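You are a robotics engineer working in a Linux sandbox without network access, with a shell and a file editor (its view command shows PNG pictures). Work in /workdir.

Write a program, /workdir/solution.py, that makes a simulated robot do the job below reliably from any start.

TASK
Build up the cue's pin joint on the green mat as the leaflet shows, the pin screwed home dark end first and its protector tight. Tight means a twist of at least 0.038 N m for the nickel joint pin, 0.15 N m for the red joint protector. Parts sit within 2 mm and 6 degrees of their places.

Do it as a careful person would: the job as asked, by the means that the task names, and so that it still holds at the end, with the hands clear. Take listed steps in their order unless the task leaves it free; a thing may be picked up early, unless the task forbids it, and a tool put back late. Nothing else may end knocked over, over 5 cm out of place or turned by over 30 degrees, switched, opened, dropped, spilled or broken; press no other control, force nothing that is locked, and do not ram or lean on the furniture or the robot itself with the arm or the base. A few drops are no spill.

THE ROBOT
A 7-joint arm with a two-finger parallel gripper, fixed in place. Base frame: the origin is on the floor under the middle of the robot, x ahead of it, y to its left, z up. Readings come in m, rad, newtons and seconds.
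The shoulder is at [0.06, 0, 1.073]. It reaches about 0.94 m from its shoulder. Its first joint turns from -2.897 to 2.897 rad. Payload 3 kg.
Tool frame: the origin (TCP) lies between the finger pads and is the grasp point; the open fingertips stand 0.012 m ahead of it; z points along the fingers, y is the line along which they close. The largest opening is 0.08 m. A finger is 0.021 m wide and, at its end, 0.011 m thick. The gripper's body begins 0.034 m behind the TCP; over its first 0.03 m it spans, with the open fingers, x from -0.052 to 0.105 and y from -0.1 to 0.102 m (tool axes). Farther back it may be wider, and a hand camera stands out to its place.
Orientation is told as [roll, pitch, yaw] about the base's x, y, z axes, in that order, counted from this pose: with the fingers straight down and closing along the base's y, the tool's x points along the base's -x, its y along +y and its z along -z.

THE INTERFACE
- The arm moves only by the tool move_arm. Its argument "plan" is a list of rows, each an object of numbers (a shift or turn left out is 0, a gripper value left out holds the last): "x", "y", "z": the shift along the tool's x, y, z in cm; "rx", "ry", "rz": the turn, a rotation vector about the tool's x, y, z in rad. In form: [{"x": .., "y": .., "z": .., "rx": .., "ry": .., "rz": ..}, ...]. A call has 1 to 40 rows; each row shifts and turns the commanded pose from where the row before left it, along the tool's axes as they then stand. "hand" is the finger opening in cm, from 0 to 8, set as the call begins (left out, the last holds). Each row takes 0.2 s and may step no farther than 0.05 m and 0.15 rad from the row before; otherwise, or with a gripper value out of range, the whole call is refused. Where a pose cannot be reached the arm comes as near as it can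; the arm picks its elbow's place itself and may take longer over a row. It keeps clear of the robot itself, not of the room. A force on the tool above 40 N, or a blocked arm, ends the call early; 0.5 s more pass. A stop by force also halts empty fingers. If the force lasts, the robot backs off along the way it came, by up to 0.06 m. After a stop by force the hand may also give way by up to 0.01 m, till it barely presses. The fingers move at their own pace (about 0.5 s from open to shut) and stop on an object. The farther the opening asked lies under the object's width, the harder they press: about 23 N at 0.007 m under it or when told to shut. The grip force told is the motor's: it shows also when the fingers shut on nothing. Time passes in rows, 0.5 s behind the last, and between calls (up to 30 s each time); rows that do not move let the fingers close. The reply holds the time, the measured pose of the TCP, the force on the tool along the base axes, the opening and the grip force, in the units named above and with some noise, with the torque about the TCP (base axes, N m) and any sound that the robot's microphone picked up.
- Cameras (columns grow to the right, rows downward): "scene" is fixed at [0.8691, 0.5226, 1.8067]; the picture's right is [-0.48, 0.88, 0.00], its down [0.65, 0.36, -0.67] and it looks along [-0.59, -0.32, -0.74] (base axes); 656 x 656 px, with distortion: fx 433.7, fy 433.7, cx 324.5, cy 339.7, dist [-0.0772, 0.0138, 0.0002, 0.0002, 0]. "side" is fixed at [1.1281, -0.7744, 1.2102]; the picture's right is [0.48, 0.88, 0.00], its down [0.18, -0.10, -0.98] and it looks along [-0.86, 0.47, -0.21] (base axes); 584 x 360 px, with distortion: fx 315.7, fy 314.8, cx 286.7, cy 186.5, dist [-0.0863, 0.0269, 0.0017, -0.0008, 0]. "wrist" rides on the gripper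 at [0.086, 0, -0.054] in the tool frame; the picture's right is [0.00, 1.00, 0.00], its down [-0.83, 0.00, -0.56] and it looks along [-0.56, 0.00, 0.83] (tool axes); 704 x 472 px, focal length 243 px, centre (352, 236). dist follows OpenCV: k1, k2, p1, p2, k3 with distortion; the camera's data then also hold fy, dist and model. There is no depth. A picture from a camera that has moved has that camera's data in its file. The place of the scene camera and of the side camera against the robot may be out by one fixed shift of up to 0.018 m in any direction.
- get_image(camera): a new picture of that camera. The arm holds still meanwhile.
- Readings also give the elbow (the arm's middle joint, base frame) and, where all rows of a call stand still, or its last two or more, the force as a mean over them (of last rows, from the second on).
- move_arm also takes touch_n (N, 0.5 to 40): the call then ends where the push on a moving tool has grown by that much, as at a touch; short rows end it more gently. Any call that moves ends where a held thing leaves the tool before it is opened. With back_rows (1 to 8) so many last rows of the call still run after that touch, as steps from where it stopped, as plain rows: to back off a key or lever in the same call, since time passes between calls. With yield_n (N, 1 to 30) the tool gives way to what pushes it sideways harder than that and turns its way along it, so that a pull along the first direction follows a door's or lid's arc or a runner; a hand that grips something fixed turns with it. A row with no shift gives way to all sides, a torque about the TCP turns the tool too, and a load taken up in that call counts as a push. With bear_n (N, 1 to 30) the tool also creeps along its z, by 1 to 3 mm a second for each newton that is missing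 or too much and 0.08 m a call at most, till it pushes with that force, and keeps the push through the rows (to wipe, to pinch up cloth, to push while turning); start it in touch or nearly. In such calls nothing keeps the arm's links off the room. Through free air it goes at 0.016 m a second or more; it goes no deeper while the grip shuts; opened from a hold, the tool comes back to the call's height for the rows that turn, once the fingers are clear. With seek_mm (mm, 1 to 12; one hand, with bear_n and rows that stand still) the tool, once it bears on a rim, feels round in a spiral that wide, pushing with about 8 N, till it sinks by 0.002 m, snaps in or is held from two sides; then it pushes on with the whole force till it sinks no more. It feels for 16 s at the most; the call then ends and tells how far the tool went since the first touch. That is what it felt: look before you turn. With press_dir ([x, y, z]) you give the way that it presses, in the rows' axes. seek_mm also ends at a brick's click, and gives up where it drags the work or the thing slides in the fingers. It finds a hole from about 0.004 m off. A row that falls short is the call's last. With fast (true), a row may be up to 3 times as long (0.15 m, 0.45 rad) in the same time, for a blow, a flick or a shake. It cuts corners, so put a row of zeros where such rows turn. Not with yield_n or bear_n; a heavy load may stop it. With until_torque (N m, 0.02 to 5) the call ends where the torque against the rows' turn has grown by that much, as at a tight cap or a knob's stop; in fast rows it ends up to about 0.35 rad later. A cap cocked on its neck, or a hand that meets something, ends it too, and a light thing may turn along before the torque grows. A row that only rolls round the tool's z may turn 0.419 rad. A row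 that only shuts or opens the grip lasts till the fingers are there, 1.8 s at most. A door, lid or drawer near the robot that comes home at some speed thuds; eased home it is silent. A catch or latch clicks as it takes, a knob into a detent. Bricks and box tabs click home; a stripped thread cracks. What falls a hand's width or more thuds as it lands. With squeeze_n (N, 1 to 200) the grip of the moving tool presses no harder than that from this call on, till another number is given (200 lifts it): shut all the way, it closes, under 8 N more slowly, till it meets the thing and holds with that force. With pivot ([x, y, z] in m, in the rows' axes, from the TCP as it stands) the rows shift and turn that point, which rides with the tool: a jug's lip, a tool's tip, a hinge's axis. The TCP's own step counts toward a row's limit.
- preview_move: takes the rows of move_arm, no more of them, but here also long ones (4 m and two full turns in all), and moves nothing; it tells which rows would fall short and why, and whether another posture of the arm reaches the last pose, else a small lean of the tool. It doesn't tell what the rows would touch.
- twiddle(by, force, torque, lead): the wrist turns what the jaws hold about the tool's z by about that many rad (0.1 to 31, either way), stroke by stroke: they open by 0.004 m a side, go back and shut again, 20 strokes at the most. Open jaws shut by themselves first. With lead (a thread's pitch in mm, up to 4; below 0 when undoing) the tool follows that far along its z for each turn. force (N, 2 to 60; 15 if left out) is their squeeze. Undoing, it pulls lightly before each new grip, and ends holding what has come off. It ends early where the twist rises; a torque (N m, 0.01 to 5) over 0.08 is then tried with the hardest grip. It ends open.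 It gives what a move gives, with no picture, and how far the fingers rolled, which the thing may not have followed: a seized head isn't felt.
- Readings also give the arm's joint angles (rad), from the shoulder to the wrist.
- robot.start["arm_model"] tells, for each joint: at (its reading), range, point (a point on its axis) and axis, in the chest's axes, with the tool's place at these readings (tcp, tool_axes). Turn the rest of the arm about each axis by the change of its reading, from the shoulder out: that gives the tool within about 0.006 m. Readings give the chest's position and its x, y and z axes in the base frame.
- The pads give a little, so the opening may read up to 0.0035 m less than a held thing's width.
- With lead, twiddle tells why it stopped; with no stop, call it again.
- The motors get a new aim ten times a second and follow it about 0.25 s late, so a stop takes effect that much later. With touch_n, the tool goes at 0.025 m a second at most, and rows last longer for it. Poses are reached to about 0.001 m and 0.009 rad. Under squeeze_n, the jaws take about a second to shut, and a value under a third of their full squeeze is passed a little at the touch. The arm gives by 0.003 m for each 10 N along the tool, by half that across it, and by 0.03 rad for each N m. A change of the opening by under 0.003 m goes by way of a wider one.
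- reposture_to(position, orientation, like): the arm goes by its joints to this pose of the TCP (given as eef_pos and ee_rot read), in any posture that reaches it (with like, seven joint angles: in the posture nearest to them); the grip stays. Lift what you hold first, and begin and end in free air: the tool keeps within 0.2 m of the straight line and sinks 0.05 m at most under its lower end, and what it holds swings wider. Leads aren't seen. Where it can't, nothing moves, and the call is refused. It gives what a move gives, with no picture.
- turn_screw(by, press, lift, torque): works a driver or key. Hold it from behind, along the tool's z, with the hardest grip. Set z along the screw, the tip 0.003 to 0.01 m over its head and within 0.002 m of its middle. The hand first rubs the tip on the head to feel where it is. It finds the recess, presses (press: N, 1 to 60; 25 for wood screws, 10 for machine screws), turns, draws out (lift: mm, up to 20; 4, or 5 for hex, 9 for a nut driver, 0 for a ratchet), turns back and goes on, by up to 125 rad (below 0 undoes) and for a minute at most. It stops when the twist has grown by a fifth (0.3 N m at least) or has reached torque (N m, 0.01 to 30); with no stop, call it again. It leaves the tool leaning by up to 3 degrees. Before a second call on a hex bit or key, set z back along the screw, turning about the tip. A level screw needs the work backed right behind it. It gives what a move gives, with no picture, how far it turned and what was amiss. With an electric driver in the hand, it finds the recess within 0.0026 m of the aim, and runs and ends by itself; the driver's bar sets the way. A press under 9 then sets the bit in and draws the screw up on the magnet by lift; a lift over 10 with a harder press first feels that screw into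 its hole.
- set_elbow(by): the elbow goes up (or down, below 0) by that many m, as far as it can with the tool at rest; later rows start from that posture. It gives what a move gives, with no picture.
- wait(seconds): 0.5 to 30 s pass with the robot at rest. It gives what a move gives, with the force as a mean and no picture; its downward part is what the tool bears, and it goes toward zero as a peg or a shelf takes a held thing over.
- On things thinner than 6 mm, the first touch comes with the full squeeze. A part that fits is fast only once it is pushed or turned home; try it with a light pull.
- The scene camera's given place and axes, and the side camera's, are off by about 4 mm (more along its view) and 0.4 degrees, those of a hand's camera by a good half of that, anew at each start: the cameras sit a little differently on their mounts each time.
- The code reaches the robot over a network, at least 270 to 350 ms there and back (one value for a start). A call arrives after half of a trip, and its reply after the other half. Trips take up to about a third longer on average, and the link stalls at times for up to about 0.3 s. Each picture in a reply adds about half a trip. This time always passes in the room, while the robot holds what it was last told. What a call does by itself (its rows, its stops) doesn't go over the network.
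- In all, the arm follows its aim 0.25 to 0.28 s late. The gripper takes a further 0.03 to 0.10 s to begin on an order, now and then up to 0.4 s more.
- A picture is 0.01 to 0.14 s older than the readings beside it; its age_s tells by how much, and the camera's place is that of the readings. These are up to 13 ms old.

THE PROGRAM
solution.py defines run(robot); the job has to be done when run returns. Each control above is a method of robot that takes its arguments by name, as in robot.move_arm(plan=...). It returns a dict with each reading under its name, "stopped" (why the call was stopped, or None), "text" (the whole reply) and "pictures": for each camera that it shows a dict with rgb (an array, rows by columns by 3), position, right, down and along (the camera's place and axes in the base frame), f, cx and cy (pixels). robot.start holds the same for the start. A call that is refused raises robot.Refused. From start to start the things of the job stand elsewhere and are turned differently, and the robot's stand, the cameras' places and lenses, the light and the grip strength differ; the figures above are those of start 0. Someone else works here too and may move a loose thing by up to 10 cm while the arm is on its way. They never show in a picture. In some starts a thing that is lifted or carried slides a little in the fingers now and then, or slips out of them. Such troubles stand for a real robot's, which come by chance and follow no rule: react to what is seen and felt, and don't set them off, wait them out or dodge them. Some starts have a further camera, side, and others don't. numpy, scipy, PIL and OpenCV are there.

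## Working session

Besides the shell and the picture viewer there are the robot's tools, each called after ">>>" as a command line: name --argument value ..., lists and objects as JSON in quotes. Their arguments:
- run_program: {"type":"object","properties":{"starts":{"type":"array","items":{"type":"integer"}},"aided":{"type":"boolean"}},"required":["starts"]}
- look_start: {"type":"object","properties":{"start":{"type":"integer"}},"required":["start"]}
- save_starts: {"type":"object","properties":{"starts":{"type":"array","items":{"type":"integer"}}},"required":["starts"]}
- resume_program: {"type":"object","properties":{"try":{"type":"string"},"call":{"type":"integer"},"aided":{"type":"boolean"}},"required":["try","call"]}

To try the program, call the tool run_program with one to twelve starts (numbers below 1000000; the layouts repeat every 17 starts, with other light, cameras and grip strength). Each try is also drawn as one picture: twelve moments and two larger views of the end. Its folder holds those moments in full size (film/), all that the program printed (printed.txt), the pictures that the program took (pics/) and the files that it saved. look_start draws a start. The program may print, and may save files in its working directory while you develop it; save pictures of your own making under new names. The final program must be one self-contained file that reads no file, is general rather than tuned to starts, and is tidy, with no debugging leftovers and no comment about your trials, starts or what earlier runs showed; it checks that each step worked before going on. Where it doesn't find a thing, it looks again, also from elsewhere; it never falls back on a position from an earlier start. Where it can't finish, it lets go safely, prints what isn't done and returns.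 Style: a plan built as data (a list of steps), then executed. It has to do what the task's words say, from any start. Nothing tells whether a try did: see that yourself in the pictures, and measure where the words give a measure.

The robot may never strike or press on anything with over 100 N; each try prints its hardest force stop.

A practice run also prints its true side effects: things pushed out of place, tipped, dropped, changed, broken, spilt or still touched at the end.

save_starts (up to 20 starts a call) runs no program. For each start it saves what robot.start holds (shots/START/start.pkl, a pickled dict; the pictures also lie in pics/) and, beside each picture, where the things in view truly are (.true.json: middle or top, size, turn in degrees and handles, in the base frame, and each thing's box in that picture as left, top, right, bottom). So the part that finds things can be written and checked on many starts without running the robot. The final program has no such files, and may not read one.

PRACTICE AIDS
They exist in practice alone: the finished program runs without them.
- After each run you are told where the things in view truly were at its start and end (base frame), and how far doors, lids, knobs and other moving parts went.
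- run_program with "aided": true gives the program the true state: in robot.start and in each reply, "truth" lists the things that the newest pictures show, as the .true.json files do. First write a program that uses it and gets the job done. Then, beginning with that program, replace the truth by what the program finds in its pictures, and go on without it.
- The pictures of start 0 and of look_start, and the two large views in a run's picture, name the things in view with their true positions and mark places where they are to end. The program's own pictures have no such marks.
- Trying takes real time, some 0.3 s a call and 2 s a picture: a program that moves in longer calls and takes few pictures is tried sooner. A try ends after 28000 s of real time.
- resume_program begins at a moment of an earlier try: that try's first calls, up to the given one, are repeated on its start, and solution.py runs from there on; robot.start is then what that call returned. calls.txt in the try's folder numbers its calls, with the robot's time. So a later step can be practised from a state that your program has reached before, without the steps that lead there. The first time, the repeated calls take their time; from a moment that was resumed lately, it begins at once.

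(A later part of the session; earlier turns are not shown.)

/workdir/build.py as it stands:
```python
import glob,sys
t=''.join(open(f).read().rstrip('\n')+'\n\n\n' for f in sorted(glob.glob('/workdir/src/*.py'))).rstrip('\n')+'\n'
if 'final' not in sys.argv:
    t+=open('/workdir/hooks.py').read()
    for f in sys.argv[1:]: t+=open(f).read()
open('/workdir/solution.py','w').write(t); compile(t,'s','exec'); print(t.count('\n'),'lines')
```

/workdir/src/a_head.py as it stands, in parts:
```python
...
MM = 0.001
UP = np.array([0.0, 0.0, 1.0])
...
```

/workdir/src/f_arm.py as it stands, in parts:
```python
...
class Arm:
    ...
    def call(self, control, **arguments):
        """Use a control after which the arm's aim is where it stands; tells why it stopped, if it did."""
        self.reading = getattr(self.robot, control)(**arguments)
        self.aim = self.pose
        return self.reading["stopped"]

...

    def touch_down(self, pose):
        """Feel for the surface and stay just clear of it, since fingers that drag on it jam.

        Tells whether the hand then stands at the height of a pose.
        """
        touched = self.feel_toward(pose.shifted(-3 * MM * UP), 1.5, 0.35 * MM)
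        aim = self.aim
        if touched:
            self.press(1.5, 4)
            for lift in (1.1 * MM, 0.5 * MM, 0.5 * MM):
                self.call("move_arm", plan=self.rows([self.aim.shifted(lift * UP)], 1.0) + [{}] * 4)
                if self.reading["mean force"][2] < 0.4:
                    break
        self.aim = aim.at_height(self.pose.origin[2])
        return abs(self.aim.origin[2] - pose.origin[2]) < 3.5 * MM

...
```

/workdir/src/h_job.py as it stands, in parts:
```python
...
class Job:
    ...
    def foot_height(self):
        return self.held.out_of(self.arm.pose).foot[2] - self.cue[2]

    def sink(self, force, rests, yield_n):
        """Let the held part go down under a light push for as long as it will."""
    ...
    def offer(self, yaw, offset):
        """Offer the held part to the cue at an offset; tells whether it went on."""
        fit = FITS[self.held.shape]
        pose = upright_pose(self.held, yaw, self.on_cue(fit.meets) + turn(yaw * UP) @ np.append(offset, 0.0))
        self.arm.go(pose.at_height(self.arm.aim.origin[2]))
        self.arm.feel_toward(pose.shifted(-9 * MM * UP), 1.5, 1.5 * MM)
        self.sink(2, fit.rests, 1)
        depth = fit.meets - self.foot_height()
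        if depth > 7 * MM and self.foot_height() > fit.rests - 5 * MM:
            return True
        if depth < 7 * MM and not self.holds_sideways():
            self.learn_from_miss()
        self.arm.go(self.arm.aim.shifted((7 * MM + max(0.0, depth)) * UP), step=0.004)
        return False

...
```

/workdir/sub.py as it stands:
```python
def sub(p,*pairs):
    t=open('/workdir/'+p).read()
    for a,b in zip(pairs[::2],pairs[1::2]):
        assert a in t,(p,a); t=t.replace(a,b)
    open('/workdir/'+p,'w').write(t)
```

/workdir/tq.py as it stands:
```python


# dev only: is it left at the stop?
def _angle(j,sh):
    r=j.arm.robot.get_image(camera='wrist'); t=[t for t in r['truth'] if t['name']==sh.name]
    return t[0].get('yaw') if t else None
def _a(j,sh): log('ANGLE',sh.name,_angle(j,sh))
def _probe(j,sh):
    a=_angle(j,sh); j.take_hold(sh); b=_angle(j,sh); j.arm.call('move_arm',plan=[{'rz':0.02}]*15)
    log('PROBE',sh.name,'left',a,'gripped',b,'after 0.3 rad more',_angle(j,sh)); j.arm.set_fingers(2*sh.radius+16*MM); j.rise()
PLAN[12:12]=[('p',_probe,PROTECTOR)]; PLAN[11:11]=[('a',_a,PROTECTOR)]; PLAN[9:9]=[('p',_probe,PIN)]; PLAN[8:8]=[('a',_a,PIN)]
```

```bash
cd /workdir && cat src/g_grasp.py hooks.py summ.py sub.py
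```

```text
# --------------------------------------------------------------------------
# Choosing hand poses
# --------------------------------------------------------------------------

AMPLE_ROOM, LEAST_ROOM = 5 * MM, -1 * MM
MAKESHIFT = 9 * MM
SLIDE = 40 * MM


@dataclass
class Grasp:
    """A hand pose about a part, with the fingers' opening on the part and on the way to it.

    Where low is set, the fingertips all but touch what the part rests on. A makeshift
    grasp serves only to move the part to a better place.
    """
    pose: Frame
    width: float
    opening: float
    cost: float
    low: bool = False
    makeshift: bool = False


class Room:
    """The space about a place on the bench that the hand may use."""

    def __init__(self, bench, things, place):
        self.station, self.leaflet = bench.station, bench.leaflet
        pegs = [Thing(HOLDER if x == HOLDER_PLACE else PEG, np.array([x, 0, 0]), UP).out_of(bench.board)
                for x in PEG_PLACES]
        points = np.concatenate([bench.board.to_world(BOARD.skin()), bench.station.to_world(CLAMP.skin()),
                                 bench.station.to_world(CLAMP_BOLTS), *(thing.skin() for thing in pegs + things)])
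        self.points = points[np.linalg.norm((points - place)[:, :2], axis=1) < 0.2]
        self.half_width = max(0.22, abs(self.station.to_local(place)[0]) + 0.03)

    def clearance(self, grasp):
        """The least gap between the hand and what stands about, the fingertips' support left out."""
        pose, opening, closed = grasp.pose, grasp.opening, max(0.0, grasp.width - 2 * MM)
        x, y, height = self.station.to_local(pose.to_world(hand_points(opening))).T
        aside = np.abs(x) - self.half_width
        gaps = [np.min(np.interp(x, *self.leaflet) + 0.65 * height - y), np.min(np.maximum(-aside, height - 0.03)),
                np.min(np.maximum(0.075 - aside, height - 0.17)), height[16:].min() - 2 * MM]
        if min(gaps) < LEAST_ROOM:
            return min(gaps)
        local, boxes = pose.to_local(self.points)[:, None], hand_boxes(opening, closed)
        apart = np.maximum(boxes[:, 0] - local, local - boxes[:, 1]).max(-1)
        support = (local[:, 0, 2] > TIP - 2 * MM) | (self.points[:, 2] < self.station.origin[2] + height.min() + 2 * MM)
        apart[support, :2] = AMPLE_ROOM
        bulging = np.linalg.norm(local - BULGES, axis=-1) - BULGE_RADIUS
        return min(*gaps, apart.min(initial=AMPLE_ROOM), bulging.min(initial=AMPLE_ROOM))

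    def ranked(self, grasps):
        """Grasps that have room, those with most room for their cost first."""
        rated = []
        for grasp in sorted(grasps, key=lambda grasp: grasp.cost):
            if sum(worth > AMPLE_ROOM - grasp.cost for worth, _ in rated) > 5:
                break
            if within_reach(grasp.pose):
                room = self.clearance(grasp)
                rated += [(room - grasp.cost, grasp)] * bool(room > LEAST_ROOM)
        return [grasp for _, grasp in sorted(rated, key=lambda pair: -pair[0])]

    def best(self, grasps, reachable):
        """The best grasp that has room and can be reached, or None."""
        return next((grasp for grasp in self.ranked(grasps)[:40] if reachable(grasp.pose)), None)

    def openness(self, spots):
        """How far spots are from everything that stands about; what is tall counts as nearer."""
        distances = np.linalg.norm(spots[:, None, :2] - self.points[:, :2], axis=-1)
        return np.min(distances - 0.5 * (self.points[:, 2] - self.station.origin[2]), 1, initial=1.0)

    def free_slides(self, thing):
        """Level shifts on which an upright thing runs into nothing, those that end most in the open first."""
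        higher = self.points[self.points[:, 2] > thing.foot[2] + 2 * MM]
        shifts = SLIDE * np.array([heading(angle) for angle in self.station.yaw + np.arange(16) * np.pi / 8])
        ways = thing.centre + np.linspace(0, 1, 11)[:, None, None] * shifts
        gaps = np.linalg.norm(ways[:, :, None, :2] - higher[:, :2], axis=-1).min(-1, initial=1.0)
        free = gaps.min(0) > np.minimum(gaps[0] - 0.5 * MM, thing.shape.radius + 2 * MM)
        start, end = self.station.to_local(ways[[0, -1]])
        free &= MAT.covers(end, -0.02) & (end[:, 1] < np.maximum(start[:, 1] + 1 * MM, -0.04))
        return shifts[free][np.argsort(-self.openness(ways[-1][free]))]


def awkwardness(pose):
    """A small cost for turning the wrist far from where the camera faces outward."""
    return 0.25 * MM * abs(wrap(pose.yaw - bearing_of(pose.origin) - 0.3))


def hand_directions(thing, makeshift):
    """Hand axes that close across a thing, each with a cost."""
    level = across(thing.axis)[0] if tilt_of(thing.axis) > 0.01 else np.array([0.0, 1.0, 0.0])
    axes, skews, spins = [thing.axis], [0.0], np.arange(48) * np.pi / 24
    if thing.lying:
        axes += [-thing.axis] * (thing.shape not in SCREWED)
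        spins = np.add.outer((0, np.pi), (-0.15, 0, 0.15)).ravel()
        pitches = {-1.15: 0.0, 0.8: 0.5, 0.95: 1.5, -1.3: 2.5, 1.1: 3.0, 1.25: 4.0}
        if makeshift:
            axes, skews = [thing.axis], np.arange(-2, 3) * 0.15
            pitches = {way * (np.pi / 2 + lean): 2 * abs(lean) for way in (-1, 1) for lean in np.arange(-3, 4) * 0.25}
    elif thing.shape.thin and tilt_of(thing.axis) > 0.3:
        spins = np.add.outer((0, np.pi), np.arange(-3, 4) * 0.2).ravel()
        pitches = {pitch: 5 * abs(pitch) for pitch in np.arange(-4, 5) * (0.2 if makeshift else 0.1)}
    else:
        pitches = {0.0: 0.0, 0.15: 2.0, -0.15: 2.0}
        if makeshift:
            pitches = {0.3: 0.0, -0.3: 0.0, -0.45: 1.0, -0.6: 2.0}
        elif not thing.shape.thin:
            pitches.update({0.35: 4.0, -0.35: 4.0})
    for axis, skew, spin, (pitch, cost) in product(axes, skews, spins, pitches.items()):
        closing = turn(spin * axis) @ level
        hand = turn(skew * UP) @ np.column_stack([np.cross(closing, -axis), closing, -axis]) @ turn([0, -pitch, 0])
        if hand[2, 2] < -0.5:
            yield hand, (cost + 10 * abs(closing[2]) + 10 * abs(skew)) * MM + MAKESHIFT * makeshift


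def endwise_directions(thing):
    """Hand axes that close on the two ends of a lying thing, each with a cost."""
    down = unit(thing.axis * thing.axis[2] - UP)
    for way, lean in product((-1, 1), np.arange(-3, 4) * 0.2):
        closing, pointing = way * thing.axis, turn(lean * thing.axis) @ down
        cost = MAKESHIFT + (2 * abs(lean) + (12 if thing.shape is PIN else 2)) * MM
        yield np.column_stack([np.cross(closing, pointing), closing, pointing]), cost


def grasps_for(thing, bench, makeshift=False):
    """Ways to hold a thing, each as deep as the bench and the board let the fingertips go."""
    shape = thing.shape
    directions = [*hand_directions(thing, makeshift), *(endwise_directions(thing) if makeshift and thing.lying else ())]
    asides = np.linspace(-1, 1, 9) * (8.4 if makeshift else 7.2) * MM
    aheads = np.array([2, 4, 6, 8, 9, 10, 10.6, 11.2] + [11.6] * makeshift) * MM
    holds = np.stack(np.meshgrid(asides, [0.0], aheads), -1)[0]
    plays = (14 * MM, 0.0), (7 * MM, 1.2 * MM)
    for (hand, cost), (play, tight) in product(directions, plays):
        skew = abs(hand[:, 1] @ thing.axis)
        width, swept, along = (shape.length, 0.0, 1.3 * MM) if skew > 0.9 else (2 * shape.radius, 21 * MM * skew, 10 * MM)
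        spot = thing.centre + thing.axis * along * (shape is PIN)
        opening = min(width + play + swept, FULL_OPENING)
        tips = np.array([(x, side * y, TIP) for x in np.linspace(-10.5, 10.5, 8) * MM for side in (-1, 1)
                         for y in (width / 2, opening / 2 + 12 * MM)]) @ hand.T
        origins = spot - holds @ hand.T
        points = origins[:, :, None] + tips
        gaps = np.min(points[..., 2] - bench.floor(points), -1) - 0.4 * MM
        for row in np.flatnonzero(gaps.max(1) > 0):
            depth = np.argmax(gaps[row] > 0)
            gap = gaps[row, depth]
            low = bool(gap < 2.1 * MM)
            pose = Frame(origins[row, depth] - UP * gap * low, hand)
            aside, _, ahead = pose.to_local(spot)
            shallow = 1.5 * max(0.0, ahead - 9.5 * MM) + 0.2 * max(0.0, ahead - 5 * MM)
            penalty = tight + 0.5 * abs(aside) + shallow + awkwardness(pose)
            yield Grasp(pose, width, opening, cost + penalty, low, makeshift)


def presses_for(thing):
    """Ways to lay the lowest edge of the shut fingertips on the top of an upright thing."""
    offsets = np.array(list(product((-5, 0, 5), (-9, 0, 9), [0]))) * MM
    for yaw, lean, offset in product(np.arange(24) * np.pi / 12, (-0.75, -0.5, -0.25, 0.25, 0.5), offsets):
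        axes = hand_axes(yaw, lean)
        spot = thing.centre + thing.shape.length / 2 * UP + turn(yaw * UP) @ offset
        pose = Frame(spot - axes @ [-np.sign(axes[2, 0]) * 10.5 * MM, 0, TIP], axes)
        yield Grasp(pose, 0.0, 0.0, abs(lean) * MM + 0.15 * np.linalg.norm(offset) + awkwardness(pose))


def free_spots(bench):
    """Points of the mat, those farthest from everything else first."""
    x, y = np.meshgrid(np.arange(-0.14, 0.141, 0.02), np.arange(-0.19, 0.0, 0.02))
    spots = bench.station.to_world(np.column_stack([x.flat, y.flat, 0 * x.ravel()]))
    return spots[np.argsort(-Room(bench, bench.others(None), spots.mean(0)).openness(spots))]


def resting_pose(held, width, axes, spot):
    """The hand pose with given axes in which a held thing or the fingertips touch the bench, over a spot."""
    tips = box_corners(hand_boxes(width, width)[:2]).reshape(-1, 3)
    lowest = np.min(np.concatenate([held.skin(), tips]) @ axes[2])
    return Frame(spot - axes @ held.centre, axes).at_height(spot[2] - lowest)


def centred(held):
    """A thing in the tool frame as the fingers align it: midway between them, square to their travel or along it."""
    kept = [0, 1, 0] if abs(held.axis[1]) > 0.9 else [1, 0, 1]
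    return replace(held, centre=held.centre * [1, 0, 1], axis=unit(held.axis * kept))


def upright_pose(held, yaw, foot):
    """The hand pose, turned to a yaw, in which a held thing stands upright with its foot at a point."""
    axes = hand_axes(yaw, np.arctan2(-held.axis[0], -held.axis[2]))
    return Frame(foot - axes @ held.foot, axes)


# ======================= DEV LOGGING (not part of the final program) =======================
import time as _time, os as _os, pickle as _pickle
_LOG=open('log.txt','w'); _T={}; _J={}
np.set_printoptions(precision=1,suppress=True,linewidth=250)
def log(*a): print(*a,file=_LOG,flush=True)
_print=print
def print(*a,**k):
    _print(*a,**k)
    if 'file' not in k: _print('!!',*a,file=_LOG,flush=True)
def _short(r):
    f=lambda v,k=1:' '.join('%.1f'%(x*k) for x in v)
    ex=[x[:150] for x in r['text'].split('\n') if not x.startswith(('joint','elbow','chest','stops so','time_s','eef_pos','ee_rot','ft_force','mean force','torque:','grip_width','grasp_force'))]
    ex=' | '.join(ex).replace('the force on the tool changed by as much as was asked','TOUCH').split('; the commanded')[0]
    return 't%.0f p %s r %s F %s M %.2f w %.1f g %.0f %s'%(r['time_s'],f(r['eef_pos'],1000),' '.join('%.2f'%x for x in r['ee_rot']),f(r.get('mean force',r['ft_force'])),r['torque'][2],r['grip_width']*1000,r['grasp_force'],ex)
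class _Robot:
    def __init__(s,r): s.r=r; s.start=r.start; s.Refused=r.Refused; s.n=0; s.k=0
    def __getattr__(s,name):
        def f(**kw):
            s.n+=1; r=getattr(s.r,name)(**kw)
            for t in r.get('truth',[]) if name=='get_image' else []: _T[t['name']]=t
            if name=='preview_move':
                if 'would fall short' in r: log('    #%d preview short'%s.n,str(r['would fall short'])[:150])
            elif name=='get_image': s.k+=1
            else: log('    #%d'%s.n,name.replace('move_arm','mv%d'%len(kw.get('plan',[]))),*['%s=%.3g'%(k,v) for k,v in kw.items() if k not in('plan','press_dir','pivot')],_short(r))
            return r
        return f
def _desc(t):
    s='%s %s tilt %.0f sc %.2f'%(t.shape.name.split()[0],t.centre*1000,np.degrees(tilt_of(t.axis)),t.score)
    if t.shape.name in _T: s+=' err %s ttilt %s'%((t.centre-_T[t.shape.name]['centre'])*1000,_T[t.shape.name].get('tilt'))
    return s
def _wrap(cls,name,after=None,before=None):
    f=getattr(cls,name) if cls else globals()[name]
    def g(*a,**k):
        if before: before(*a,**k)
        r=f(*a,**k)
        if after: after(r,*a,**k)
        return r
    setattr(cls,name,g) if cls else globals().__setitem__(name,g)
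def _sv(r,j):
    log('SURVEY pic',j.arm.robot.k,'station',j.station.origin*1000,'cue',j.cue*1000,'board',j.station.to_local(j.bench.board.origin)*1000,'mount',j.arm.mount.origin*1000)
    log('  WHERE',*['%s%s/%s'%(n.split()[0][:3],(j.station.to_local(_T[n]['centre'])*1000).round().astype(int),_T[n].get('tilt')) for n in [s.name for s in j.candidates][:] if n in _T and np.linalg.norm(np.array(_T[n]['centre'])-_J.setdefault(n,np.array(_T[n]['centre'])))>0.005])
    for sh,c in j.candidates.items(): log('  ',_desc(c[0]) if c else sh.name+' NONE',['%.2f'%j.bench.rating(x) for x in c])
def _look(r,a):
    _J['n']=_J.get('n',0)+1; v,h=r
    with open('views.pkl','ab') as f: _pickle.dump((a.robot.k,a.robot.n,v.camera.origin,v.camera.axes,h.origin,h.axes,a.opening,getattr(_J['job'],'tone',None)),f)
_wrap(Job,'survey',_sv); _wrap(Arm,'look',_look); _wrap(Job,'__init__',lambda r,j,_:_J.__setitem__('job',j))
_wrap(Bench,'settle',lambda r,b,views,t: len(views)<5 and log('  CLOSE pic',_J['job'].arm.robot.k,_desc(r),'rating %.2f'%b.rating(r)))
_wrap(Job,'choose_slide',lambda r,j,t:log('  SLIDE',(r[1]@j.station.axes)*1000,'lean %.0f room %.1f'%(np.degrees(np.arcsin(-r[0].pose.axes[2,0])),1000*j.room_about(t.centre,t.shape,True).clearance(r[0]))))
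_wrap(Job,'better_place',lambda r,j:log('  SETDOWN',j.station.to_local(r.origin)*1000,'yaw %.2f'%(r.yaw-j.station.yaw)))
_wrap(None,'refit',lambda r,views,t,*a,**k: len(views)==1 and log('  ONE pic',_J['job'].arm.robot.k,_desc(r),'moved',(r.centre-t.centre)*1000))
_wrap(Room,'best',lambda g,R,gs,*a:log('  NOPOSE') if g is None else log('  POSE',g.pose.origin*1000,'MAKESHIFT'*g.makeshift,'yaw %.2f lean %.0f w %.0f low %d cost %.1f room %.1f'%(wrist_yaw(g.pose)-bearing_of(g.pose.origin),np.degrees(np.arcsin(-g.pose.axes[2,0])),g.opening*1000,g.low,g.cost*1000,R.clearance(g)*1000)))
_held=lambda r,j,*a:log('  HELD',j.held.centre*1000,'pitch %.1f'%np.degrees(np.arctan2(-j.held.axis[0],-j.held.axis[2])))
_wrap(Job,'measure_held',_held); _wrap(Job,'pick',_held)
_wrap(Job,'offer',lambda r,j,yaw,o:log('  OFFER',j.held.shape.name.split()[0],o*1000,r,))
_wrap(Job,'sink',lambda r,j,f,rests,y:log('  SINK %s over rest %.1f'%(f,(j.foot_height()-rests)*1000)))
_wrap(Job,'sees_screw',lambda r,j,sh,h:log('  CHECK pic',j.arm.robot.k,r,'sc %.2f'%_J['last'].score,'over home %.1f'%((j.screw_height-FITS[sh].home)*1000)))
_wrap(None,'refit',lambda r,*a,**k:_J.__setitem__('last',r))
_wrap(View,'read',lambda r,v,im,p:_J.__setitem__('tn',_J.get('tn',[0])[-3:]+[r[0]]) if r[0].ndim==2 and r[0].shape[1]==3 else 0)
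_wrap(Job,'has_arrived',lambda r,j,sh:sh not in SCREWED and log('  ARRIVED pic',j.arm.robot.k,r,'%.2f'%np.linalg.norm((_J['tn'][0]-_J['tn'][1]-np.median(_J['tn'][2]-_J['tn'][3],0))*[.4,1,1],axis=-1).mean()))
_wrap(Job,'learn_from_miss',lambda r,j:log('  MISS pic',j.arm.robot.k,((j.held.out_of(j.arm.aim).foot-j.cue)@turn(j.arm.aim.yaw*UP))[:2]*1000,'held',j.held.centre*1000))
_wrap(Arm,'touch_down',lambda r,a,p:log('  DOWN %.1f'%((a.aim.origin-p.origin)[2]*1000)))
def _truth(j):
    t=_T.get(j.held.shape.name)
    if t: log('  TRUE in hand',j.arm.pose.to_local(t['centre'])*1000,'tilt',t['tilt'],'centre',t['centre'])
_wrap(Job,'measure_held',lambda r,j,*a:_truth(j))
_wrap(None,'attempt',before=lambda rb,label,*a:log('STEP',label,'real %.0f cpu %.0f'%(_time.time()-_t0,_time.process_time())))
_wrap(None,'foot_first',lambda r,v,t:t.lying and t.shape in SCREWED and [log('  DARK %.2f'%footness(v,r,w*r.axis)) for w in (-1,1)])
PLAN[1]=(PLAN[1][0],Job.survey)
_run=run; _t0=_time.time()
def run(robot):
    try: _run(_Robot(robot))
    except Exception:
        import traceback; log(traceback.format_exc()); raise
    import resource; log('END real %.0f cpu %.0f mb %d'%(_time.time()-_t0,_time.process_time(),resource.getrusage(0).ru_maxrss//1024))
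import sys,re,glob
import numpy as np
for run in sorted(glob.glob('runs/%s_start*'%sys.argv[1]),key=lambda r:int(r.split('start')[1])):
    if sys.argv[2:] and run.split('start')[1] not in sys.argv[2:]: continue
    out=run[5:]+':'; vec=lambda l,k=0:np.array(re.findall(r'\[(.*?)\]',l)[k].split(),float)
    for l in open(run+'/log.txt'):
        w=l.split()
        if not w: continue
        if w[0]=='STEP' and w[1]=='put': out+='\n  '+(w[4] if w[4]!='pin,' else 'pin')[:5]; n=0; first=True
        elif w[0]=='STEP' and w[1] in('screw','tighten'): out+=' '+w[1][:3]
        elif w[0]=='CLOSE': out+=' sc%s'%l.split('rating')[1].strip()+(' tilt%s/%s'%(l.split('tilt ')[1].split()[0],l.split('ttilt ')[1].split()[0] if 'ttilt' in l else '') if ' tilt 0 ' not in l else '')+(' e%.1f'%np.linalg.norm(vec(l,1)) if 'err' in l else '')
        elif w[0]=='POSE' and first: first=False; m=re.search(r'lean (\S+).*room (\S+)',l); out+=' MK'*('MAKESHIFT' in l)+(' lean%s'%m[1] if abs(float(m[1]))>1 else '')+(' room%s'%m[2] if float(m[2])<4 else '')
        elif w[0]=='SLIDE': out+=' '+l.strip(); first=True
        elif w[0]=='SETDOWN': out+=' SETDOWN'; first=True
        elif w[0]=='WHERE' and w[1:]: out+=' @'+' '.join(w[-4:])
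        elif w[0]=='DOWN': out+=' dn'+w[1]
        elif w[0]=='DARK': out+=' dark'+w[1]
        elif w[0]=='HELD': held=vec(l)
        elif w[0]=='TRUE': out+=' h(%.1f %.1f)'%tuple((held-vec(l))[::2])
        elif w[0]=='MISS': out+=' m(%.1f %.1f)'%tuple(vec(l))
        elif w[0]=='SINK' and float(w[-1])<12: out+=' s%s:%s'%(w[1],w[-1])
        elif w[0]=='ARRIVED': out+=' A%s%s'%(w[3][0],w[4])
        elif w[0]=='CHECK': out+=' C%s/%s'%(w[5],w[-1])
        elif w[0]=='!!': out+=' !!'+l.split(': ',1)[-1].strip()[:70] if 'built' not in l else ' DONE'
        elif w[0]=='END': out+=' '+l.strip()[4:]
        elif w[0]=='Traceback' or 'Error' in w[0]: out+=' '+l.strip()
        elif w[0][0]=='#' and ('40 N' in l or 'blocked' in l or 'sound' in l or 'heard' in l): out+=' <<%s %s>>'%(w[0],l.split(' g ')[1].strip()[3:60])
    print(out)
def sub(p,*pairs):
    t=open('/workdir/'+p).read()
    for a,b in zip(pairs[::2],pairs[1::2]):
        assert a in t,(p,a); t=t.replace(a,b)
    open('/workdir/'+p,'w').write(t)
```

```bash
cd /workdir && python - <<'E'
from sub import sub
sub('src/f_arm.py','''    def touch_down(self, pose):''','''    def wriggle(self, force, pivot):
        """Bear down while twisting to and fro about the vertical through a point of the tool frame."""
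        down = -UP @ self.aim.axes
        ways = np.repeat((1, -1, -1, 1, 1, -1), 2)
        rows = [dict(zip(("rx", "ry", "rz"), (0.04 * way * down).tolist())) for way in ways]
        self.call("move_arm", plan=rows, bear_n=force, press_dir=down.tolist(), yield_n=1, pivot=pivot.tolist())

    def touch_down(self, pose):''')
sub('src/h_job.py','''        self.sink(2, fit.rests, 1)
        depth = fit.meets - self.foot_height()
''','''        self.sink(2, fit.rests, 1)
        if fit.meets - self.foot_height() < 7 * MM:
            self.arm.wriggle(3, self.held.foot)
            self.sink(2, fit.rests, 1)
        depth = fit.meets - self.foot_height()
''')
E
python build.py tq.py; awk 'length>120{print FILENAME": "FNR": "length}' src/*.py
```

```text
1819 lines
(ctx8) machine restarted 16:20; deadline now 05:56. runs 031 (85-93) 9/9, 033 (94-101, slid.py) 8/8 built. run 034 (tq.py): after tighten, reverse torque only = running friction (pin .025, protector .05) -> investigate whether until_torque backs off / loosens
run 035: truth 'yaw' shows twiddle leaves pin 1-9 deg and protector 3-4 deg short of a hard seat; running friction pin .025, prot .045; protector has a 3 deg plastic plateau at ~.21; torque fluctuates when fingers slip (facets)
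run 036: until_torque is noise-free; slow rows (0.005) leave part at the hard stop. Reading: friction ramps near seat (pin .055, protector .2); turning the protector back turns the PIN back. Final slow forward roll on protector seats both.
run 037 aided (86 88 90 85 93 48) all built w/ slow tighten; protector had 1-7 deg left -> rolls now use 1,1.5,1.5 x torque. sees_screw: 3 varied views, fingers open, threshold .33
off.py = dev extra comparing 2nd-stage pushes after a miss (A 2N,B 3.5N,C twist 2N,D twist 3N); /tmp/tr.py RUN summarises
src/d_scene.py: 23: 123
src/g_grasp.py: 136: 122
src/h_job.py: 355: 122
```

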